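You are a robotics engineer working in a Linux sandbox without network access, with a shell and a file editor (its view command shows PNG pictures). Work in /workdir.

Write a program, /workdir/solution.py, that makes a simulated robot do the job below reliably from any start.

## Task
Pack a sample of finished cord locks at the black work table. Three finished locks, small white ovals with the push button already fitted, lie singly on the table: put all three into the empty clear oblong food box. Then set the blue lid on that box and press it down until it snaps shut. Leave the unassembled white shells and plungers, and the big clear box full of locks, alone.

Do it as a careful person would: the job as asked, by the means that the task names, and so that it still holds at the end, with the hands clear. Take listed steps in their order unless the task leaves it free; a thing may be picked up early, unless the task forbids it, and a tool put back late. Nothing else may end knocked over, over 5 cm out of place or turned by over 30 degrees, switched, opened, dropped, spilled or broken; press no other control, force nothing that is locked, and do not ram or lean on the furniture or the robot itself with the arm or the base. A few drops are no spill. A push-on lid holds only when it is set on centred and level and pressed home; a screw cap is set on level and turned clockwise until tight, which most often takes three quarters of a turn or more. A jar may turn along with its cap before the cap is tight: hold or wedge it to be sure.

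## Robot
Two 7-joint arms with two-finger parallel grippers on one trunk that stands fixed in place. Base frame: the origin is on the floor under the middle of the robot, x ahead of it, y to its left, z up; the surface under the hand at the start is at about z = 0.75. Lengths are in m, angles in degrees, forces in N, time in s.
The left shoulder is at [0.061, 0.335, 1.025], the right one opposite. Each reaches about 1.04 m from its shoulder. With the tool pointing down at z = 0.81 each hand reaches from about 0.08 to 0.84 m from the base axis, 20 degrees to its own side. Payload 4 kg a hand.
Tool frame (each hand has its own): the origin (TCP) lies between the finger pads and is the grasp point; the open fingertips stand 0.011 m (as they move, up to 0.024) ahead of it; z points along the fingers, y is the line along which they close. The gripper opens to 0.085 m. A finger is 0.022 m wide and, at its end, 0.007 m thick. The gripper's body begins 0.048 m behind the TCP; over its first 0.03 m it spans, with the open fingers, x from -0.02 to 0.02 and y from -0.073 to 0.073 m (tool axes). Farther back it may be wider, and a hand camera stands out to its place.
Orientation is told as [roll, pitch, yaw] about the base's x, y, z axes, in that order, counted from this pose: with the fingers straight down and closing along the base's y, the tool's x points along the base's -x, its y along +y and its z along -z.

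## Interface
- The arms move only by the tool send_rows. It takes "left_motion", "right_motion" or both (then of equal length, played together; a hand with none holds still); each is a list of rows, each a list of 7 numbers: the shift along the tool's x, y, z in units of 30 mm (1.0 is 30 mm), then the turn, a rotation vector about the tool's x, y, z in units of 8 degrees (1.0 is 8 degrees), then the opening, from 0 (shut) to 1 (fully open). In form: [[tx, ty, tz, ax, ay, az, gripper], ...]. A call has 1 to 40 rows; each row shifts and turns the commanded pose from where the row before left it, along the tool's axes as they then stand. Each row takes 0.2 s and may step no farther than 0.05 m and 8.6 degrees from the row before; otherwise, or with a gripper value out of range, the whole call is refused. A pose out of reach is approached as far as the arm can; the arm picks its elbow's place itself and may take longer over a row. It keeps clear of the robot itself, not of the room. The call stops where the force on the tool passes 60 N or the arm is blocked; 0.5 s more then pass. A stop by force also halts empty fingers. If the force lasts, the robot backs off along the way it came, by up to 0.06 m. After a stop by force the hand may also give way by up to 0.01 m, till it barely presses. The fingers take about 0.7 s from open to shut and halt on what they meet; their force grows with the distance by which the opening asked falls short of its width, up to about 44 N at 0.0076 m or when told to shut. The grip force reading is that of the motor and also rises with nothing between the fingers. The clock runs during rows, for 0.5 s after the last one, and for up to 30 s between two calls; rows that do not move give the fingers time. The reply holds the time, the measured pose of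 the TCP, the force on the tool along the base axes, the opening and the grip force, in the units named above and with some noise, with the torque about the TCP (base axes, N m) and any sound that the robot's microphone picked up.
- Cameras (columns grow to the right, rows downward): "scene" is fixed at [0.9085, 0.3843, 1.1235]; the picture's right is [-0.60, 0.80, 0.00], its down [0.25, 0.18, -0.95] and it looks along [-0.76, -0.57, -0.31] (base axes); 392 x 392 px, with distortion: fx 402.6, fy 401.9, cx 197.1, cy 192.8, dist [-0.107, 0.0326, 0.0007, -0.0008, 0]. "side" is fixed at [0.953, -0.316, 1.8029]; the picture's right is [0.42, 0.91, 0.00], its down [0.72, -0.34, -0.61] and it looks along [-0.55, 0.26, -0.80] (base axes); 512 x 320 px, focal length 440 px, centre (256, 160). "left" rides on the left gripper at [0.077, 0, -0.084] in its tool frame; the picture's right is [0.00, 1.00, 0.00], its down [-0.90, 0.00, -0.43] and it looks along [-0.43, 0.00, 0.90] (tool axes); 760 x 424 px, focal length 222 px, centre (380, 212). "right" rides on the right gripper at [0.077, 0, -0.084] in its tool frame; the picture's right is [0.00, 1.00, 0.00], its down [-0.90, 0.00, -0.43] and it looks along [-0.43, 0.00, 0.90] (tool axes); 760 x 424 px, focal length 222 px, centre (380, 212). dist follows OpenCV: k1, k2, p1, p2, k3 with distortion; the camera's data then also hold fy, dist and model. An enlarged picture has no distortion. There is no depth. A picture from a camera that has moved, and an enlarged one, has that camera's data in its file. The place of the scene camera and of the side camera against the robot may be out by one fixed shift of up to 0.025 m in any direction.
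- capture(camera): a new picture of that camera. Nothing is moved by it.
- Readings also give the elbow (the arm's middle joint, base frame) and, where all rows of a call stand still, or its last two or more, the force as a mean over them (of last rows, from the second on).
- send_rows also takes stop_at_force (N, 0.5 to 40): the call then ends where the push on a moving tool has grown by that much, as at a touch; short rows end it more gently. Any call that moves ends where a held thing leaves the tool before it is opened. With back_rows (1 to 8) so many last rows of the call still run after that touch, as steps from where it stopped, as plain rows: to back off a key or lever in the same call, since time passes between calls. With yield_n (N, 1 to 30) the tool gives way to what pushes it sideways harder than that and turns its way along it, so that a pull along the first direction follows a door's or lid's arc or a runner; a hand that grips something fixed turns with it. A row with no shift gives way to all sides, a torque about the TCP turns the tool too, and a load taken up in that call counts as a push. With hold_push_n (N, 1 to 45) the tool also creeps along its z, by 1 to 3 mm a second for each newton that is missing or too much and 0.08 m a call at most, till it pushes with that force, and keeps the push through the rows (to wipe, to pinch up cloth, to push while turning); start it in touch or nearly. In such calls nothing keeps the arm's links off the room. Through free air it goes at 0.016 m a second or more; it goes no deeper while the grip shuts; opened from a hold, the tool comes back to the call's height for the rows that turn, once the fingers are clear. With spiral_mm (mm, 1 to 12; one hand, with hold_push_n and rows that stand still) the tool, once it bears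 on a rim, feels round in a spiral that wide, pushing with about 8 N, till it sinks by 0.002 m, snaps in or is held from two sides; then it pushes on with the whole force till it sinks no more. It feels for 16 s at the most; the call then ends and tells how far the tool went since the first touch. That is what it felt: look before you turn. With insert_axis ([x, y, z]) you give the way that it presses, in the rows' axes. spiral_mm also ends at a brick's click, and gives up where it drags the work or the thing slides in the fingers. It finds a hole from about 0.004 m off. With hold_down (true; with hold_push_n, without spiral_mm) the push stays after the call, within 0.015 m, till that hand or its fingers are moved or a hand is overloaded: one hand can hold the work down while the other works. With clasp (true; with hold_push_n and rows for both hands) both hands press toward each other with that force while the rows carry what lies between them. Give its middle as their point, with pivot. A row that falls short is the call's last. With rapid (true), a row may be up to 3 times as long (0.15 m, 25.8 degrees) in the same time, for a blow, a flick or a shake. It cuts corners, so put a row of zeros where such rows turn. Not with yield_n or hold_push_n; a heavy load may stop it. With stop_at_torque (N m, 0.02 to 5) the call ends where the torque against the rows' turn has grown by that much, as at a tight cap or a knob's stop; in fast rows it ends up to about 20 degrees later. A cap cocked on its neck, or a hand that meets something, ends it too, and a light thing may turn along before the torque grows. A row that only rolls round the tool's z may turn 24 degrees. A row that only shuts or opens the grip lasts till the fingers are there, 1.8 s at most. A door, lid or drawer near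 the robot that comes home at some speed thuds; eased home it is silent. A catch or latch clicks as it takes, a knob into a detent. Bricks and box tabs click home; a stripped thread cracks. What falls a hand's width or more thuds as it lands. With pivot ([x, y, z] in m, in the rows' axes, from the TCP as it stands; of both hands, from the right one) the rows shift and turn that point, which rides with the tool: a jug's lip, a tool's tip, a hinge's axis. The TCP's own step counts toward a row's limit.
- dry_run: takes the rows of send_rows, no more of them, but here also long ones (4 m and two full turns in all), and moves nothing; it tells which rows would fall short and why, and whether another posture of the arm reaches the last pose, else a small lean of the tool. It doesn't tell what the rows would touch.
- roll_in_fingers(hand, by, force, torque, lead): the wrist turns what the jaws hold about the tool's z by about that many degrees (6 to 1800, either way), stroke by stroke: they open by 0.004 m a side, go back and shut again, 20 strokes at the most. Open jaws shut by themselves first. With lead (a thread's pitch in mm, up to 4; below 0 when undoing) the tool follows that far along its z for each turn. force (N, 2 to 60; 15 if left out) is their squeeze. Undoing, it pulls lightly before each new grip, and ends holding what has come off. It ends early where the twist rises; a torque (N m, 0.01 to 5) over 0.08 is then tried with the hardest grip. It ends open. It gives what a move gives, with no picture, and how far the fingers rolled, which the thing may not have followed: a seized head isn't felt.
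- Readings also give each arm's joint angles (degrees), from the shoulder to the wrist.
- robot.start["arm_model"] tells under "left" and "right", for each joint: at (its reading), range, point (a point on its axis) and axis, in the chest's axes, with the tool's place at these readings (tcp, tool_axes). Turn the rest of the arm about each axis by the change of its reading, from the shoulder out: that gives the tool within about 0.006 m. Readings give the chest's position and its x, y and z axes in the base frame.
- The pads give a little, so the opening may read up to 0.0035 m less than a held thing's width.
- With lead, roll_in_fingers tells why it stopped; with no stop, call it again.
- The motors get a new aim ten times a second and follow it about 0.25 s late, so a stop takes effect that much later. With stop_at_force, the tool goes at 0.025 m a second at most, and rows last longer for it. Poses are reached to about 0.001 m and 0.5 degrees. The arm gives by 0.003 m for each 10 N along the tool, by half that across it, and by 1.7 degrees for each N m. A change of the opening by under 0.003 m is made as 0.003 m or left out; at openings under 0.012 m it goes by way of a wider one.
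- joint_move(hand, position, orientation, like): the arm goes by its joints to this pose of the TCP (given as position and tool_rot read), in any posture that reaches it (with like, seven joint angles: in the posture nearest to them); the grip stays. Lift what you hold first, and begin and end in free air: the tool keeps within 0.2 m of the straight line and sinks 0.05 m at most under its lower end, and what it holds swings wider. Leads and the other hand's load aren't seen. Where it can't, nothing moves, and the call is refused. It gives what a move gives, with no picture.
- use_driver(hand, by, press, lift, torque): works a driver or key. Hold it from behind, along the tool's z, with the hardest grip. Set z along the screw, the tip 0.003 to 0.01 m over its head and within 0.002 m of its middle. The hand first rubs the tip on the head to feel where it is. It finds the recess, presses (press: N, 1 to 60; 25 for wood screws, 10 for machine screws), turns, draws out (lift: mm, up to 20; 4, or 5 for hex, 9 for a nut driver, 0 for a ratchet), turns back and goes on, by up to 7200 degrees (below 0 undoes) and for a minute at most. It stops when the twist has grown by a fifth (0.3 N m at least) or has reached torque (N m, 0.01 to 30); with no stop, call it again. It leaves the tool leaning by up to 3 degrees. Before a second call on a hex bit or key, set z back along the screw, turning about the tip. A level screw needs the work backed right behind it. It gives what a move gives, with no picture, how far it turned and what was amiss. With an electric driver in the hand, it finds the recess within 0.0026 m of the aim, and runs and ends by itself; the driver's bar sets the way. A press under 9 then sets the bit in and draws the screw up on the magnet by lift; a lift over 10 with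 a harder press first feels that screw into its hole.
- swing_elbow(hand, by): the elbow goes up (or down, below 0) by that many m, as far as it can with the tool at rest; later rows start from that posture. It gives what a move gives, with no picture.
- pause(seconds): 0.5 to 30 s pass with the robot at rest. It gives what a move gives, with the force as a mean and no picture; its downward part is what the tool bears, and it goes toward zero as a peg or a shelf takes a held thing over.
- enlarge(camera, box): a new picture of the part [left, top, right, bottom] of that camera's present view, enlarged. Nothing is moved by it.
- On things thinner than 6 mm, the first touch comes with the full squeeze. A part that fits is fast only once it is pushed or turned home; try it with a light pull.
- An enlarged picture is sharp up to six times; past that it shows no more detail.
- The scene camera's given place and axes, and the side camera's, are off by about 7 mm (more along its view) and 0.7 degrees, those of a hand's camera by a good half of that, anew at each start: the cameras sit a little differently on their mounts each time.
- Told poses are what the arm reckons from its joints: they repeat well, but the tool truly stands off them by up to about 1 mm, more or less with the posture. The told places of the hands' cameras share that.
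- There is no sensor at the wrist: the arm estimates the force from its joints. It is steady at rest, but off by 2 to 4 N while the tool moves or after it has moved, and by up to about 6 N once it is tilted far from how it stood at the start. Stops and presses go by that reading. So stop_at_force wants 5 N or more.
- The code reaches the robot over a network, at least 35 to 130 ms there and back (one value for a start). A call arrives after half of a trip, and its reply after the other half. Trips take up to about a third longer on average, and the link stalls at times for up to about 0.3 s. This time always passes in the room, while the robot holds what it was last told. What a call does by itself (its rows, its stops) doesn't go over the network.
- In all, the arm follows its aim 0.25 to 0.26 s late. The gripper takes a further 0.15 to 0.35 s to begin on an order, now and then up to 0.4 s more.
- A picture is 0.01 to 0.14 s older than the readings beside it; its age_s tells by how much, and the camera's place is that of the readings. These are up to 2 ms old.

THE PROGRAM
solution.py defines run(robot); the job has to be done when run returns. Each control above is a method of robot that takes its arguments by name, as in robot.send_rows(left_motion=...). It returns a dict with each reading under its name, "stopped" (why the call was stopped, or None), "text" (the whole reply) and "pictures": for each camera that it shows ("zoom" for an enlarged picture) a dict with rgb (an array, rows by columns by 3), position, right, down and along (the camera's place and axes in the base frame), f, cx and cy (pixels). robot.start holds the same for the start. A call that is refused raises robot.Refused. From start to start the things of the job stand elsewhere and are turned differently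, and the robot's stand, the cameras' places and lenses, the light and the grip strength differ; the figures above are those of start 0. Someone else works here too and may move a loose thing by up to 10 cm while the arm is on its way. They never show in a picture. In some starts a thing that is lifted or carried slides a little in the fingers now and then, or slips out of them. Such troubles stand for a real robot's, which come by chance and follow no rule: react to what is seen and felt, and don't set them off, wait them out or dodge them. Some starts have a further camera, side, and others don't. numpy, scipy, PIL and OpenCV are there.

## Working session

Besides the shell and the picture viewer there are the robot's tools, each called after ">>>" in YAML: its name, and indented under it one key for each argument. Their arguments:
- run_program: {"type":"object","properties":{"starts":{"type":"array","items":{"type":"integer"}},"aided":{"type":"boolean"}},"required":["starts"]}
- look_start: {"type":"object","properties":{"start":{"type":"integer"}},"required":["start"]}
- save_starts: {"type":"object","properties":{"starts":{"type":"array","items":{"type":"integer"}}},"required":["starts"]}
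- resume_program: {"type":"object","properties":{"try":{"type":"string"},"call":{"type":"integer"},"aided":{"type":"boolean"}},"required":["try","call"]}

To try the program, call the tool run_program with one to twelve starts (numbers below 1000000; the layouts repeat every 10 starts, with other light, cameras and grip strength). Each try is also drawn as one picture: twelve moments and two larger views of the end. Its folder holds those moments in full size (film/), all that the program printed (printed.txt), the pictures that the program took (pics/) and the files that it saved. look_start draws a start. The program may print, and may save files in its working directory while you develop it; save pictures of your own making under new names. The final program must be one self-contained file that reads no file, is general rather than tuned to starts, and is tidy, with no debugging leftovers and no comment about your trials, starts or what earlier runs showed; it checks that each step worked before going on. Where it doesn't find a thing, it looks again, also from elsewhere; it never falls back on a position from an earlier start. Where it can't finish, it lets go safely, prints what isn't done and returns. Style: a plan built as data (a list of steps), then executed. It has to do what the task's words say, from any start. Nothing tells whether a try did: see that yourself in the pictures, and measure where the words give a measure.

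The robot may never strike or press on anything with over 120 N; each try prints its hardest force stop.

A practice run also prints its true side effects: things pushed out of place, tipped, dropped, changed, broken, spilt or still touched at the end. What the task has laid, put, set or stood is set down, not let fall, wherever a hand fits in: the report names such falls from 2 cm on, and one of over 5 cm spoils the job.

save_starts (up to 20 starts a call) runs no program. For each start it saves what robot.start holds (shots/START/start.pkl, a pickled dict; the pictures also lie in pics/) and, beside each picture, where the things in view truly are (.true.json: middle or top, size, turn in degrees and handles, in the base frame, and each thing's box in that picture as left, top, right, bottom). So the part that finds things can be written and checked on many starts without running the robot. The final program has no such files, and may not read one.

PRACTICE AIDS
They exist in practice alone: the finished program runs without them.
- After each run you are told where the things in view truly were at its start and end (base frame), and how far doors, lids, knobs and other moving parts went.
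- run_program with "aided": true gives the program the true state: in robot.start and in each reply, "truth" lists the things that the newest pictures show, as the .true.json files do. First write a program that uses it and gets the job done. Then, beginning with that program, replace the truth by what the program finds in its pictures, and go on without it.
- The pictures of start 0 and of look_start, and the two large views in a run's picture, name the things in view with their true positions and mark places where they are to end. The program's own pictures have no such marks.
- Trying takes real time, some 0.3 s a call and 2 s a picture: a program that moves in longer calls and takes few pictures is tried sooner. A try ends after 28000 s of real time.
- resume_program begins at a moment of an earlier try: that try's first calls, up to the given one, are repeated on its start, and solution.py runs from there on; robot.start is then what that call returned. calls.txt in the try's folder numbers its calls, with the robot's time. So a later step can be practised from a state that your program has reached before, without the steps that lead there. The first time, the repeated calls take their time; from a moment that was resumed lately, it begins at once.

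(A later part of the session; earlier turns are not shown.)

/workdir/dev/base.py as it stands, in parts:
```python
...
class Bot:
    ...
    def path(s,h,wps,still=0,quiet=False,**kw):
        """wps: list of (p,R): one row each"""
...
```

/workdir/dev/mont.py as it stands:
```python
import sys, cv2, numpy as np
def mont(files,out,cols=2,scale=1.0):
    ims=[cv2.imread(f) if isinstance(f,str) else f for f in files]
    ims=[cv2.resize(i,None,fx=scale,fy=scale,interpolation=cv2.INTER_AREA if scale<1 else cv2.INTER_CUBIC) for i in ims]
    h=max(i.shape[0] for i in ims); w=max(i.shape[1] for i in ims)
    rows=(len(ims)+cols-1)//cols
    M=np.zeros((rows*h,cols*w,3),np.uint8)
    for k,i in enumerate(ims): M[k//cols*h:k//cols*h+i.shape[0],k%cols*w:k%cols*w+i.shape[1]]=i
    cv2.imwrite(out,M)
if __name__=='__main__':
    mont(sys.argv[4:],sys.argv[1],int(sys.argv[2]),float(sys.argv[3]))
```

```bash
cd /workdir; cat > dev/collect.py <<'E'
import numpy as np, cv2, pickle
from scipy.spatial.transform import Rotation
DOWN = np.diag([-1.0, 1.0, -1.0])
def turn(x=0.0, y=0.0, z=0.0):
    return Rotation.from_rotvec([x, y, z], degrees=True).as_matrix()
def pointing_down(yaw): return turn(z=yaw) @ DOWN
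def wrap(a, period=360.0): return (a + period / 2) % period - period / 2
def yaw_of(axes):
    m = axes @ DOWN
    return np.degrees(np.arctan2(m[1, 0] - m[0, 1], m[0, 0] + m[1, 1]))
class Hand:
    def __init__(s, robot, name):
        s.robot, s.name = robot, name
        s.side = 1 if name == 'left' else -1
        s.reading = robot.start; s.opening = 1.0; s.yaw = 0.0
    @property
    def place(s): return np.array(s.reading[s.name + '_position'])
    @property
    def axes(s): return Rotation.from_euler('xyz', s.reading[s.name + '_tool_rot'], degrees=True).as_matrix() @ DOWN
    def unwound(s, yaw):
        yaw = s.yaw + wrap(yaw - s.yaw)
        if s.side * yaw < -60: yaw += 360 * s.side
        if s.side * yaw > 320: yaw -= 360 * s.side
        return yaw
    def move(s, place, axes, step=0.045, settle=2, **kw):
        p, R = s.place, s.axes
        y0 = s.yaw + wrap(yaw_of(R) - s.yaw); y1 = s.unwound(yaw_of(axes))
        l0 = Rotation.from_matrix(R @ pointing_down(y0).T).as_rotvec(degrees=True)
        l1 = Rotation.from_matrix(axes @ pointing_down(y1).T).as_rotvec(degrees=True)
        n = max(1, int(np.ceil(max(np.linalg.norm(place - p) / step, np.hypot(y1 - y0, np.linalg.norm(l1 - l0)) / 8))))
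        poses = [(p + t * (place - p), turn(*(l0 + t * (l1 - l0))) @ pointing_down(y0 + t * (y1 - y0))) for t in np.arange(n + 1) / n]
        rows = [[*(R.T @ (q - p) / 0.03), *(Rotation.from_matrix(R.T @ Q).as_rotvec(degrees=True) / 8), s.opening] for (p, R), (q, Q) in zip(poses, poses[1:])]
        rows += [[0] * 6 + [s.opening]] * settle
        for i in range(0, len(rows), 40):
            s.reading = s.robot.send_rows(**{s.name + '_motion': np.array(rows[i:i + 40]).tolist()}, **kw)
            if s.reading['stopped']: break
        s.yaw = y1
        r = s.reading
        print(s.name, r['time_s'], np.round((s.place - place) * 1000, 1), 'rot err %.2f' % np.degrees(Rotation.from_matrix(s.axes.T @ axes).magnitude()), 'yaw %.0f' % y1, r['stopped'], r[s.name + '_joint angles'], r[s.name + '_elbow'], [v for k, v in r.items() if 'allow' in k])
    def aim(s, target, yaw, dist, roll=0.0, off=(0.0, 0.0)):
        R = pointing_down(yaw)
        cam = np.array(target) + R @ [off[0], off[1], -dist]
        R = R @ turn(x=roll)
        s.move(cam - R @ [0.077, 0, -0.084], R)
DATA = []
def snap(h, tag, target=None, radius=None):
    r = h.robot.capture(camera=h.name); pic = r['pictures'][h.name]
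    e = dict(tag=tag, hand=h.name, pic=pic, truth=r.get('truth'), place=h.place, axes=h.axes, width=h.reading[h.name + '_gripper_width'])
    if target is not None:
        M = np.array([pic['right'], pic['down'], pic['along']])
        a = np.linspace(0, 2 * np.pi, 24)
        P = (np.array(target) + radius * np.c_[np.cos(a), np.sin(a), 0 * a] - pic['position']) @ M.T
        uv = P[:, :2] / P[:, 2:] * pic['f'] + [pic['cx'], pic['cy']]
        box = np.clip([*uv.min(0), *uv.max(0)], 0, [760, 424, 760, 424])
        e['zoom'] = h.robot.enlarge(camera=h.name, box=[int(v) for v in box])['pictures']['zoom']
    DATA.append(e); return r
def things(rep, name): return [o for o in rep['truth'] if o['name'] == name]
def run(robot):
    L, Rr = Hand(robot, 'left'), Hand(robot, 'right')
    box = np.array(things(robot.start, 'lidded box')[0]['centre']); box[2] = 0.811
    lid = np.array(things(robot.start, 'lid')[0]['centre'])
    locks = [np.array(o['centre']) for o in things(robot.start, 'finished cord lock')]
    L.move(np.array([0.35, 0.42, 1.05]), pointing_down(0))
    h = Rr
    for yaw, d, roll in [(0, 0.30, 0), (-90, 0.2, 22), (-90, 0.2, -22), (-180, 0.24, 0)]:
        h.aim(box, yaw, d, roll, (0.03, 0)); snap(h, 'box', box, 0.10)
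    for p in locks:
        if p[1] < -0.05: h.aim(p, 0, 0.17, 0, (0.03, 0)); snap(h, 'lock', p, 0.03)
    sh = lid[:2] - [0.46, 0.121]
    for p in ([0.60, -0.66, 0.754], [0.60, -0.80, 0.754]):
        p = np.array(p) + [*sh, 0]
        h.aim(p, 0, 0.22, 0, (0.06, 0)); snap(h, 'shells', p, 0.07)
    h.move(np.array([0.35, -0.42, 1.05]), pointing_down(0))
    h = L
    for yaw, d, roll in [(0, 0.30, 0), (0, 0.2, 22), (90, 0.2, 22), (90, 0.2, -22), (180, 0.24, 0)]:
        h.aim(box, yaw, d, roll, (0.03, 0)); snap(h, 'box', box, 0.10)
    h.aim(box, 90, 0.17, 0, (0.03, 0.09)); snap(h, 'boxside')
    for yaw, d, off in [(90, 0.2, (0.03, 0.06)), (90, 0.2, (0.03, -0.06)), (90, 0.17, (0.06, 0.0435))]:
        h.aim(lid, yaw, d, 0, off); snap(h, 'lid', lid, 0.105)
    for p in locks:
        if p[1] >= -0.05: h.aim(p, 30, 0.17, 0, (0.03, 0)); snap(h, 'lock', p, 0.03)
    pickle.dump(dict(start=robot.start, data=DATA), open('data.pkl', 'wb'))
E
cp dev/collect.py solution.py
```

```text
(no output)
```

>>> run_program:
  starts: [1,3,6,9]
  aided: true

```text
start 1: the program ran to its end; ended at 59 s after 55 calls; force stops 0; side effects: none; picture: runs/013_start1/film.png
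truly, at the start (base frame, m): finished cord lock middle [0.58, 0.08, 0.754], turned 90.0 degrees; lidded box middle [0.461, -0.016, 0.78], turned -81.0 degrees; finished cord lock middle [0.44, -0.18, 0.754], turned 90.0 degrees; finished cord lock middle [0.36, -0.16, 0.754], turned 90.0 degrees; lid middle [0.46, 0.171, 0.763], turned 90.0 degrees; cord lock button middle [0.447, -0.18, 0.754], slid to -0.0 (shut 0.0, open 0.004); bench scale tare button middle [0.584, -0.135, 0.769], slid to -0.0 (shut 0.0, open 0.002); cord lock button middle [0.367, -0.16, 0.754], slid to -0.0 (shut 0.0, open 0.004); parts scoop middle [0.648, -0.212, 0.771], turned -180.0 degrees; spring stock bag middle [0.622, -0.395, 0.761]; cord lock button middle [0.587, 0.08, 0.754], slid to -0.0 (shut 0.0, open 0.004); bench scale middle [0.67, -0.08, 0.759], turned -90.0 degrees; shell stock bag middle [0.619, -0.501, 0.766]; clear cup middle [0.755, -0.415, 0.785], turned 90.0 degrees; work lamp middle [0.83, 0.061, 0.978], turned 0.0 degrees; purple cord bag middle [0.826, -0.267, 0.785]
truly, at the end (base frame, m): finished cord lock middle [0.58, 0.08, 0.754], turned 90.0 degrees; lidded box middle [0.461, -0.016, 0.78], turned -81.0 degrees; finished cord lock middle [0.44, -0.18, 0.754], turned 90.0 degrees; finished cord lock middle [0.36, -0.16, 0.754], turned 90.0 degrees; cord lock button middle [0.587, 0.08, 0.754], slid to -0.0 (shut 0.0, open 0.004); lid middle [0.46, 0.171, 0.763], turned 90.0 degrees; bench scale middle [0.67, -0.08, 0.759], turned -90.0 degrees; work lamp middle [0.83, 0.061, 0.978], turned 0.0 degrees; bench scale tare button middle [0.584, -0.135, 0.769], slid to -0.0 (shut 0.0, open 0.002); work lamp switch middle [0.877, 0.133, 0.772], slid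 to -0.0 (shut 0.0, open 0.002); parts scoop middle [0.648, -0.212, 0.771], turned -180.0 degrees; cord lock button middle [0.447, -0.18, 0.754], slid to -0.0 (shut 0.0, open 0.004); cord lock button middle [0.367, -0.16, 0.754], slid to -0.0 (shut 0.0, open 0.004); spring stock bag middle [0.622, -0.395, 0.761]; shell stock bag middle [0.619, -0.501, 0.766]; long lilac cord middle [0.826, -0.264, 0.782]
truly, parts that move: cord lock button slides from 0 (shut) to 4 (open) mm: -0 at the start, -0 to -0 on the way, -0 at the end; bench scale tare button slides from 0 (shut) to 2 (open) mm: -0 at the start, -0 to -0 on the way, -0 at the end; work lamp switch slides from 0 (shut) to 2 (open) mm: -0 at the start, -0 to -0 on the way, -0 at the end
8 [0.1 0.3 0.3] rot err 0.30 yaw -90 None [9.0, 45.6, -39.0, 73.6, 12.1, 85.6, 44.4] [0.355, -0.2899, 1.322] [[280.0, -170.0]]
right 11.2 [ 0.2  0.2 -0.1] rot err 0.51 yaw -90 None [19.4, 26.0, -28.6, 104.0, 41.2, 43.3, 18.3] [0.234, -0.276, 1.4038] [[290.0, -180.0]]
right 15.0 [0.  0.6 0.2] rot err 0.45 yaw -180 None [31.1, 27.4, -16.2, 86.8, 8.3, 67.1, -49.0] [0.2272, -0.2359, 1.399] [[190.0, -270.0]]
right 20.9 [ 0.1  0.2 -1.7] rot err 0.49 yaw 0 None [-15.1, 48.4, -57.2, 100.7, 47.1, 58.3, 119.7] [0.3581, -0.4192, 1.3079] [[360.0, -70.0]]
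right 22.6 [-0.8 -0.1  0.3] rot err 0.42 yaw 0 None [-12.4, 41.8, -58.2, 113.9, 46.9, 51.2, 108.8] [0.328, -0.398, 1.342] [[360.0, -90.0]]
right 26.6 [ 0.  -0.3  0.2] rot err 0.10 yaw 0 None [-49.9, 69.8, -79.7, 55.6, 67.7, 93.2, 175.4] [0.3051, -0.6369, 1.1757] [[360.0, 0.0]]
right 28.3 [ 1.00e-01  1.21e+02 -4.00e-01] rot err 0.45 yaw 0 None [-48.9, 81.0, -105.6, 52.3, 92.3, 108.2, 175.5] [0.3222, -0.651, 1.0971] [[350.0, 0.0]]
right 31.4 [-1.3  0.4 -1.6] rot err 0.14 yaw 0 None [-72.8, 51.6, -118.2, 104.8, 44.9, 101.6, 133.1] [0.142, -0.6458, 1.29] [[360.0, -50.0]]
left 34.6 [ 0.5 -0.1  0.1] rot err 0.00 yaw 0 None [16.2, 45.8, -53.9, 56.2, 35.4, 92.1, 121.6] [0.349, 0.254, 1.3221] [[60.0, -330.0]]
left 36.5 [-0.8  0.4 -0.1] rot err 0.10 yaw 0 None [-2.7, 53.0, -67.8, 82.0, 39.2, 57.5, 116.8] [0.3923, 0.355, 1.2828] [[70.0, -350.0]]
left 40.2 [0.3 0.1 0.8] rot err 0.37 yaw 90 None [24.4, 28.3, -27.5, 99.8, 41.8, 46.6, 15.2] [0.242, 0.254, 1.3971] [[180.0, -280.0]]
left 42.8 [-0.  -0.   0.3] rot err 0.37 yaw 90 None [12.3, 48.1, -40.7, 69.3, 13.3, 87.4, 41.4] [0.365, 0.2712, 1.3092] [[170.0, -270.0]]
left 46.5 [ 0.1  0.3 -0.5] rot err 0.25 yaw 180 None [35.1, 29.8, -14.4, 82.6, 7.5, 68.4, -50.5] [0.2331, 0.2148, 1.3909] [[270.0, -180.0]]
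left 50.3 [ 0.  -0.1  0.2] rot err 0.20 yaw 90 None [18.4, 31.5, -37.4, 101.4, 22.9, 54.9, 25.1] [0.268, 0.2679, 1.3851] [[190.0, -280.0]]
left 52.4 [-0.8  0.5  0.4] rot err 0.10 yaw 90 None [-10.6, 25.1, -38.1, 116.3, 21.5, 45.5, 50.0] [0.2311, 0.369, 1.4082] [[180.0, -320.0]]
left 54.3 [ 0.4  0.1 -0.4] rot err 0.30 yaw 90 None [-8.0, 37.2, -34.3, 94.4, 24.3, 56.0, 55.0] [0.3081, 0.372, 1.362] [[150.0, -300.0]]
left 56.2 [-0.3  0.5  0.5] rot err 0.14 yaw 90 None [-3.6, 31.0, -35.1, 113.8, 25.9, 43.0, 43.0] [0.273, 0.3499, 1.387] [[170.0, -310.0]]
left 59.1 [-0.1 -0.3 -0.5] rot err 0.22 yaw 30 None [2.9, 58.6, -45.0, 65.0, 39.6, 71.1, 104.5] [0.4172, 0.3191, 1.2479] [[80.0, -330.0]]

start 3: the program ran to its end; ended at 57 s after 55 calls; force stops 0; side effects: none; picture: runs/013_start3/film.png
truly, at the start (base frame, m): finished cord lock middle [0.63, 0.08, 0.754], turned 90.0 degrees; lidded box middle [0.541, -0.047, 0.78], turned -95.0 degrees; finished cord lock middle [0.49, -0.18, 0.754], turned 90.0 degrees; finished cord lock middle [0.41, -0.16, 0.754], turned 90.0 degrees; lid middle [0.51, 0.17, 0.763], turned 90.0 degrees; cord lock button middle [0.637, 0.08, 0.754], slid to -0.0 (shut 0.0, open 0.004); cord lock button middle [0.417, -0.16, 0.754], slid to -0.0 (shut 0.0, open 0.004); cord lock button middle [0.497, -0.18, 0.754], slid to -0.0 (shut 0.0, open 0.004); bench scale tare button middle [0.634, -0.135, 0.769], slid to -0.0 (shut 0.0, open 0.002)
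truly, at the end (base frame, m): finished cord lock middle [0.63, 0.08, 0.754], turned 90.0 degrees; lidded box middle [0.541, -0.047, 0.78], turned -95.0 degrees; finished cord lock middle [0.49, -0.18, 0.754], turned 90.0 degrees; finished cord lock middle [0.41, -0.16, 0.754], turned 90.0 degrees; cord lock button middle [0.637, 0.08, 0.754], slid to -0.0 (shut 0.0, open 0.004); lid middle [0.51, 0.17, 0.763], turned 90.0 degrees; bench scale middle [0.72, -0.08, 0.759], turned -90.0 degrees; work lamp middle [0.88, 0.061, 0.978], turned 0.0 degrees; bench scale tare button middle [0.634, -0.135, 0.769], slid to -0.0 (shut 0.0, open 0.002); work lamp switch middle [0.927, 0.133, 0.772], slid to -0.0 (shut 0.0, open 0.002); parts scoop middle [0.698, -0.212, 0.771], turned 180.0 degrees; cord lock button middle [0.497, -0.18, 0.754], slid to -0.0 (shut 0.0, open 0.004); cord lock button middle [0.417, -0.16, 0.754], slid to -0.0 (shut 0.0, open 0.004); work lamp cord middle [1.078, 0.195, 0.76]; long lilac cord middle [0.876, -0.264, 0.782]; purple cord bag middle [0.876, -0.267, 0.785]
truly, parts that move: cord lock button slides from 0 (shut) to 4 (open) mm: -0 at the start, -0 to -0 on the way, -0 at the end; bench scale tare button slides from 0 (shut) to 2 (open) mm: -0 at the start, -0 to -0 on the way, -0 at the end; work lamp switch slides from 0 (shut) to 2 (open) mm: -0 at the start, -0 to -0 on the way, -0 at the end
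0.5 -0.1  0.2] rot err 0.14 yaw -90 None [4.9, 54.8, -45.5, 57.5, 21.6, 96.3, 47.9] [0.4009, -0.3081, 1.271] [[250.0, -150.0]]
right 11.9 [ 0.3 -0.4  0.1] rot err 0.42 yaw -90 None [7.0, 33.6, -36.6, 94.3, 45.4, 47.6, 26.1] [0.2888, -0.309, 1.3769] [[290.0, -160.0]]
right 15.4 [-0.1  1.2  0.1] rot err 0.24 yaw -180 None [19.5, 34.0, -23.6, 77.3, 13.8, 71.3, -44.1] [0.2818, -0.258, 1.3751] [[180.0, -250.0]]
right 21.1 [-0.3 -0.1  0.3] rot err 0.41 yaw 0 None [-15.9, 56.0, -63.1, 90.6, 52.7, 67.6, 121.2] [0.3899, -0.4331, 1.265] [[360.0, -60.0]]
right 22.5 [-0.6 -0.2 -0.3] rot err 0.25 yaw 0 None [-15.0, 50.0, -63.8, 104.9, 52.3, 60.6, 109.7] [0.3661, -0.4211, 1.3001] [[360.0, -80.0]]
right 26.5 [-8.2 23.  -1.7] rot err 0.00 yaw 0 None [-42.3, 77.2, -94.8, 45.8, 84.0, 102.3, 175.3] [0.3541, -0.6138, 1.1242] [[350.0, 0.0]]
right 28.0 [ -8.8 159.5  -2.1] rot err 0.00 yaw 0 None [-41.5, 81.3, -106.7, 45.7, 95.5, 108.0, 175.4] [0.362, -0.6151, 1.0941] [[350.0, 0.0]]
right 30.9 [ 0.4  0.1 -1.1] rot err 0.10 yaw 0 None [-72.9, 51.3, -117.9, 104.5, 44.8, 101.4, 133.7] [0.142, -0.6449, 1.2921] [[360.0, -50.0]]
left 34.5 [-0.7  0.4  0.2] rot err 0.00 yaw 0 None [27.8, 58.3, -48.0, 22.8, 40.9, 105.3, 134.9] [0.378, 0.1709, 1.25] [[40.0, -320.0]]
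left 36.4 [ 0.3 -0.3 -0.1] rot err 0.14 yaw 0 None [5.3, 60.8, -65.9, 60.0, 40.5, 67.7, 125.1] [0.424, 0.3062, 1.235] [[60.0, -340.0]]
left 39.9 [-0.7 -0.1  0.4] rot err 0.30 yaw 90 None [21.8, 38.6, -30.7, 82.7, 43.0, 54.0, 22.5] [0.3039, 0.2391, 1.356] [[170.0, -270.0]]
left 42.1 [ 0.1  0.4 -0.5] rot err 0.46 yaw 90 None [18.4, 59.3, -39.6, 43.3, 18.3, 100.7, 44.7] [0.4029, 0.223, 1.2431] [[140.0, -240.0]]
left 45.6 [ 0.1 -0.2  0.1] rot err 0.41 yaw 180 None [32.2, 41.1, -17.8, 63.0, 11.6, 77.5, -48.1] [0.296, 0.1881, 1.3429] [[250.0, -150.0]]
left 49.1 [ 0.4 -0.3  0.8] rot err 0.45 yaw 90 None [17.8, 41.4, -39.4, 84.7, 28.3, 64.1, 27.3] [0.3241, 0.2519, 1.3429] [[170.0, -270.0]]
left 51.2 [-1.7  0.8 -0.6] rot err 0.32 yaw 90 None [-14.1, 32.1, -43.0, 107.8, 27.5, 50.9, 47.6] [0.2721, 0.39, 1.3832] [[170.0, -310.0]]
left 52.9 [ 0.9 -0.6 -0.9] rot err 0.10 yaw 90 None [-10.0, 44.6, -40.4, 83.7, 30.8, 62.9, 53.7] [0.347, 0.388, 1.3269] [[140.0, -300.0]]
left 54.6 [-0.5  0.   0.5] rot err 0.17 yaw 90 None [-7.2, 37.3, -39.9, 104.9, 31.0, 49.2, 42.1] [0.3089, 0.3679, 1.3621] [[160.0, -300.0]]
left 57.3 [-0.1  0.1 -1.3] rot err 0.55 yaw 30 None [4.7, 65.3, -47.9, 49.7, 43.0, 79.2, 110.1] [0.4399, 0.3058, 1.2048] [[70.0, -310.0]]

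start 6: the program ran to its end; ended at 60 s after 55 calls; force stops 0; side effects: none; picture: runs/013_start6/film.png
truly, at the start (base frame, m): finished cord lock middle [0.63, 0.08, 0.754], turned 90.0 degrees; lidded box middle [0.446, -0.041, 0.78], turned -46.0 degrees; finished cord lock middle [0.49, -0.18, 0.754], turned 90.0 degrees; finished cord lock middle [0.41, -0.16, 0.754], turned 90.0 degrees; cord lock button middle [0.497, -0.18, 0.754], slid to -0.0 (shut 0.0, open 0.004); cord lock button middle [0.417, -0.16, 0.754], slid to -0.0 (shut 0.0, open 0.004); bench scale tare button middle [0.634, -0.135, 0.769], slid to -0.0 (shut 0.0, open 0.002); lid middle [0.51, 0.171, 0.763], turned 90.0 degrees; parts scoop middle [0.698, -0.212, 0.771], turned -180.0 degrees; spring stock bag middle [0.672, -0.395, 0.761]; cord lock button middle [0.637, 0.08, 0.754], slid to -0.0 (shut 0.0, open 0.004); bench scale middle [0.72, -0.08, 0.759], turned -90.0 degrees; shell stock bag middle [0.669, -0.501, 0.766]
truly, at the end (base frame, m): finished cord lock middle [0.63, 0.08, 0.754], turned 90.0 degrees; lidded box middle [0.446, -0.041, 0.78], turned -46.0 degrees; finished cord lock middle [0.49, -0.18, 0.754], turned 90.0 degrees; finished cord lock middle [0.41, -0.16, 0.754], turned 90.0 degrees; cord lock button middle [0.637, 0.08, 0.754], slid to -0.0 (shut 0.0, open 0.004); lid middle [0.51, 0.171, 0.763], turned 90.0 degrees; bench scale middle [0.72, -0.08, 0.759], turned -90.0 degrees; work lamp middle [0.88, 0.061, 0.978], turned 0.0 degrees; bench scale tare button middle [0.634, -0.135, 0.769], slid to -0.0 (shut 0.0, open 0.002); parts scoop middle [0.698, -0.212, 0.771], turned -180.0 degrees; cord lock button middle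 [0.497, -0.18, 0.754], slid to -0.0 (shut 0.0, open 0.004); cord lock button middle [0.417, -0.16, 0.754], slid to -0.0 (shut 0.0, open 0.004); long lilac cord middle [0.876, -0.264, 0.782]; purple cord bag middle [0.876, -0.267, 0.785]; long lilac cord middle [0.876, -0.265, 0.776]; long lilac cord middle [0.874, -0.267, 0.778]
truly, parts that move: cord lock button slides from 0 (shut) to 4 (open) mm: -0 at the start, -0 to -0 on the way, -0 at the end; bench scale tare button slides from 0 (shut) to 2 (open) mm: -0 at the start, -0 to -0 on the way, -0 at the end
0]]
right 9.6 [ 0.3 -0.5  0.2] rot err 0.32 yaw -90 None [6.4, 41.8, -37.4, 80.0, 9.9, 82.5, 47.6] [0.337, -0.3062, 1.3408] [[280.0, -170.0]]
right 12.1 [0.2 0.  0.2] rot err 0.52 yaw -90 None [19.6, 22.6, -25.4, 108.3, 38.5, 41.0, 20.4] [0.2121, -0.2821, 1.4139] [[290.0, -180.0]]
right 15.7 [-1.  -0.4 -0.7] rot err 0.37 yaw -180 None [30.4, 23.3, -14.2, 93.2, 6.3, 63.9, -46.0] [0.2052, -0.2509, 1.4119] [[190.0, -280.0]]
right 21.6 [0.3 0.7 0.5] rot err 0.17 yaw 0 None [-12.1, 50.8, -53.2, 90.9, 44.9, 61.7, 126.6] [0.374, -0.4058, 1.2949] [[360.0, -60.0]]
right 23.2 [-0.2 -0.5 -0.5] rot err 0.25 yaw 0 None [-10.9, 44.5, -54.1, 105.1, 44.5, 54.4, 116.4] [0.3452, -0.3929, 1.328] [[360.0, -80.0]]
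right 27.6 [-8.2 23.6 -4.3] rot err 0.62 yaw 0 None [-41.9, 79.0, -99.2, 45.8, 88.1, 104.4, 175.4] [0.3581, -0.615, 1.1119] [[350.0, 0.0]]
right 28.7 [ -8.  160.9  -3.8] rot err 0.32 yaw 0 None [-41.8, 79.7, -101.6, 45.5, 90.4, 105.5, 175.3] [0.359, -0.615, 1.106] [[350.0, 0.0]]
right 31.8 [-0.8 -0.2 -1. ] rot err 0.10 yaw 0 None [-74.2, 50.1, -116.9, 104.5, 43.9, 100.0, 135.4] [0.133, -0.6409, 1.2991] [[360.0, -50.0]]
left 35.1 [-1.3 -0.8  0.2] rot err 0.10 yaw 0 None [20.2, 45.8, -52.2, 55.2, 34.5, 92.1, 119.3] [0.3431, 0.235, 1.322] [[60.0, -320.0]]
left 37.0 [0.4 1.  0.1] rot err 0.22 yaw 0 None [0.1, 54.1, -69.6, 81.6, 42.3, 58.1, 112.3] [0.398, 0.3391, 1.276] [[80.0, -350.0]]
left 40.9 [-0.5 -0.5  0.7] rot err 0.10 yaw 90 None [25.5, 30.1, -31.8, 98.2, 44.5, 49.9, 10.4] [0.2509, 0.246, 1.3903] [[180.0, -280.0]]
left 43.4 [ 0.3 -0.3 -0.4] rot err 0.33 yaw 90 None [14.4, 48.9, -43.2, 69.2, 14.6, 86.7, 36.8] [0.366, 0.2592, 1.305] [[170.0, -260.0]]
left 47.0 [0.1 0.3 0.2] rot err 0.20 yaw 180 None [36.6, 31.2, -17.8, 80.8, 9.7, 69.6, -55.2] [0.237, 0.2061, 1.3859] [[270.0, -170.0]]
left 50.7 [-0.6 -0.9 -0.5] rot err 0.33 yaw 90 None [20.7, 33.2, -40.5, 100.2, 25.6, 55.9, 18.6] [0.275, 0.2561, 1.3789] [[190.0, -280.0]]
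left 53.0 [-0.8  1.6 -1. ] rot err 0.42 yaw 90 None [-12.5, 31.6, -40.4, 107.5, 25.7, 50.7, 49.5] [0.2699, 0.384, 1.385] [[170.0, -310.0]]
left 55.1 [ 0.3 -0.2 -0.2] rot err 0.14 yaw 90 None [-8.9, 43.8, -38.0, 83.7, 28.9, 62.5, 55.2] [0.3439, 0.3809, 1.3311] [[140.0, -300.0]]
left 56.9 [ 0.2 -0.3  0.3] rot err 0.10 yaw 90 None [-5.9, 36.6, -37.6, 104.8, 29.2, 48.6, 43.9] [0.3059, 0.3619, 1.3651] [[160.0, -310.0]]
left 59.8 [-0.1  0.2  0.3] rot err 0.10 yaw 30 None [5.0, 64.4, -46.2, 50.4, 41.6, 78.2, 110.4] [0.4368, 0.3041, 1.2098] [[70.0, -320.0]]

start 9: the program ran to its end; ended at 57 s after 55 calls; force stops 0; side effects: none; picture: runs/013_start9/film.png
truly, at the start (base frame, m): finished cord lock middle [0.58, 0.13, 0.754], turned 90.0 degrees; lidded box middle [0.334, 0.009, 0.78], turned 25.0 degrees; finished cord lock middle [0.44, -0.13, 0.754], turned 90.0 degrees; finished cord lock middle [0.36, -0.11, 0.754], turned 90.0 degrees; lid middle [0.46, 0.221, 0.763], turned 90.0 degrees; cord lock button middle [0.447, -0.13, 0.754], slid to -0.0 (shut 0.0, open 0.004); cord lock button middle [0.367, -0.11, 0.754], slid to -0.0 (shut 0.0, open 0.004); bench scale tare button middle [0.584, -0.085, 0.769], slid to -0.0 (shut 0.0, open 0.002); cord lock button middle [0.587, 0.13, 0.754], slid to -0.0 (shut 0.0, open 0.004); parts scoop middle [0.648, -0.162, 0.771], turned -180.0 degrees; spring stock bag middle [0.622, -0.345, 0.761]; bench scale middle [0.67, -0.03, 0.759], turned -90.0 degrees
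truly, at the end (base frame, m): finished cord lock middle [0.58, 0.13, 0.754], turned 90.0 degrees; lidded box middle [0.334, 0.009, 0.78], turned 25.0 degrees; finished cord lock middle [0.44, -0.13, 0.754], turned 90.0 degrees; finished cord lock middle [0.36, -0.11, 0.754], turned 90.0 degrees; cord lock button middle [0.587, 0.13, 0.754], slid to -0.0 (shut 0.0, open 0.004); lid middle [0.46, 0.221, 0.763], turned 90.0 degrees; bench scale middle [0.67, -0.03, 0.759], turned -90.0 degrees; work lamp middle [0.83, 0.111, 0.978], turned 0.0 degrees; bench scale tare button middle [0.584, -0.085, 0.769], slid to -0.0 (shut 0.0, open 0.002); work lamp switch middle [0.877, 0.183, 0.772], slid to -0.0 (shut 0.0, open 0.002); parts scoop middle [0.648, -0.162, 0.771], turned -180.0 degrees; cord lock button middle [0.447, -0.13, 0.754], slid to -0.0 (shut 0.0, open 0.004); cord lock button middle [0.367, -0.11, 0.754], slid to -0.0 (shut 0.0, open 0.004); shell stock bag middle [0.619, -0.451, 0.766]; spring stock bag middle [0.622, -0.345, 0.761]; scorched reject shell middle [0.565, -0.62, 0.754], turned 125.0 degrees
truly, parts that move: cord lock button slides from 0 (shut) to 4 (open) mm: -0 at the start, -0 to -0 on the way, -0 at the end; bench scale tare button slides from 0 (shut) to 2 (open) mm: -0 at the start, -0 to -0 on the way, -0 at the end; work lamp switch slides from 0 (shut) to 2 (open) mm: -0 at the start, -0 to -0 on the way, -0 at the end
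90.0]]
right 8.8 [ 0.6 -0.3  0.1] rot err 0.47 yaw -90 None [21.8, 31.5, -26.1, 94.1, -2.6, 72.9, 44.5] [0.2638, -0.2551, 1.385] [[280.0, -200.0]]
right 11.2 [-0.9  0.8  1. ] rot err 0.33 yaw -90 None [47.5, 16.2, -11.7, 115.9, 34.2, 41.3, 7.3] [0.1418, -0.2478, 1.429] [[250.0, -200.0]]
right 14.7 [ 0.  -0.3 -0.5] rot err 0.37 yaw -180 None [53.2, 18.0, -3.6, 100.4, 1.3, 61.4, -57.1] [0.142, -0.2289, 1.4251] [[130.0, -300.0]]
right 20.5 [-0.4 -1.4 -0.8] rot err 0.28 yaw 0 None [0.1, 42.6, -39.8, 97.2, 32.8, 52.7, 126.7] [0.342, -0.3361, 1.337] [[360.0, -70.0]]
right 22.0 [ 0.1 -0.1  0.1] rot err 0.36 yaw 0 None [4.9, 36.7, -40.5, 109.0, 32.7, 46.6, 117.0] [0.3079, -0.316, 1.364] [[360.0, -90.0]]
right 25.6 [-1.3 -1.  -0.2] rot err 0.14 yaw 0 None [-45.2, 58.9, -57.8, 62.4, 47.2, 80.5, 175.6] [0.306, -0.5899, 1.2468] [[360.0, 0.0]]
right 27.7 [-1.7 67.9 -0.9] rot err 0.45 yaw 0 None [-49.7, 80.5, -104.3, 52.8, 90.8, 107.0, 175.5] [0.3178, -0.6539, 1.1] [[350.0, 0.0]]
right 30.6 [ 0.4  1.  -0.4] rot err 0.10 yaw 0 None [-73.6, 50.3, -117.2, 104.4, 44.2, 100.4, 134.9] [0.1359, -0.6409, 1.298] [[360.0, -50.0]]
left 33.6 [-0.3 -0.5 -0.3] rot err 0.00 yaw 0 None [9.1, 32.7, -60.7, 82.7, 28.5, 81.0, 109.8] [0.281, 0.303, 1.3821] [[90.0, -320.0]]
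left 35.3 [0.3 0.9 0.4] rot err 0.25 yaw 0 None [-9.9, 47.2, -79.4, 105.9, 47.3, 49.8, 96.1] [0.3579, 0.3929, 1.315] [[100.0, -350.0]]
left 38.9 [ 0.6 -0.6  0.3] rot err 0.22 yaw 90 None [21.8, 19.1, -41.7, 117.3, 45.9, 46.5, -2.7] [0.186, 0.2869, 1.4239] [[200.0, -190.0]]
left 41.2 [-0.2  0.3 -0. ] rot err 0.30 yaw 90 None [3.8, 38.4, -54.2, 96.3, 13.2, 73.1, 30.0] [0.317, 0.321, 1.358] [[200.0, -240.0]]
left 44.7 [-0.1 -0.8 -0.8] rot err 0.51 yaw 180 None [33.8, 19.1, -27.5, 101.5, 9.8, 62.2, -64.8] [0.1758, 0.26, 1.4229] [[300.0, -120.0]]
left 48.3 [ 0.7 -0.5 -0.6] rot err 0.22 yaw 90 None [17.9, 22.6, -49.0, 119.3, 23.2, 47.6, 9.2] [0.2121, 0.2891, 1.4151] [[220.0, -210.0]]
left 50.6 [-0.1  1.  -1.2] rot err 0.25 yaw 90 None [-25.8, 26.7, -47.8, 118.5, 27.4, 46.0, 51.5] [0.223, 0.4172, 1.4029] [[180.0, -330.0]]
left 52.3 [ 0.2 -0.9 -0.2] rot err 0.30 yaw 90 None [-19.1, 39.0, -42.8, 95.8, 30.3, 57.7, 55.8] [0.3051, 0.4218, 1.3549] [[150.0, -310.0]]
left 54.2 [-1.   0.9  0.4] rot err 0.14 yaw 90 None [-17.1, 32.1, -43.8, 116.5, 32.2, 43.9, 43.6] [0.2679, 0.401, 1.3829] [[170.0, -320.0]]
left 56.9 [0.2 0.1 0.9] rot err 0.28 yaw 30 None [-5.4, 58.7, -51.6, 70.2, 45.3, 70.9, 104.1] [0.415, 0.3708, 1.248] [[80.0, -340.0]]
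```

```bash
cd /workdir; cat > dev/show.py <<'E'
import pickle,sys,cv2
sys.path.insert(0,'dev')
from mont import mont
def load(st,run='013'): return pickle.load(open(f'runs/{run}_start{st}/data.pkl','rb'))
E
python3 - <<'E'
import sys; sys.path.insert(0,'dev')
from show import *
ims=[]
for st in (1,3,6,9):
    D=load(st)['data']
    B=[e for e in D if e['tag']=='box']
    ims+=[B[i]['zoom']['rgb'][:,:,::-1] for i in (1,4,7)]
mont(ims,'dbg/m.png',3,0.7)
ims=[]
for st in (1,3,6,9):
    D=load(st)['data']
    ims+=[e['zoom']['rgb'][:,:,::-1] for e in D if e['tag']=='shells'][:1]+[e['zoom']['rgb'][:,:,::-1] for e in D if e['tag']=='lock'][1:]
mont(ims,'dbg/m2.png',3,0.7)
E
```

```text
(no output)
```

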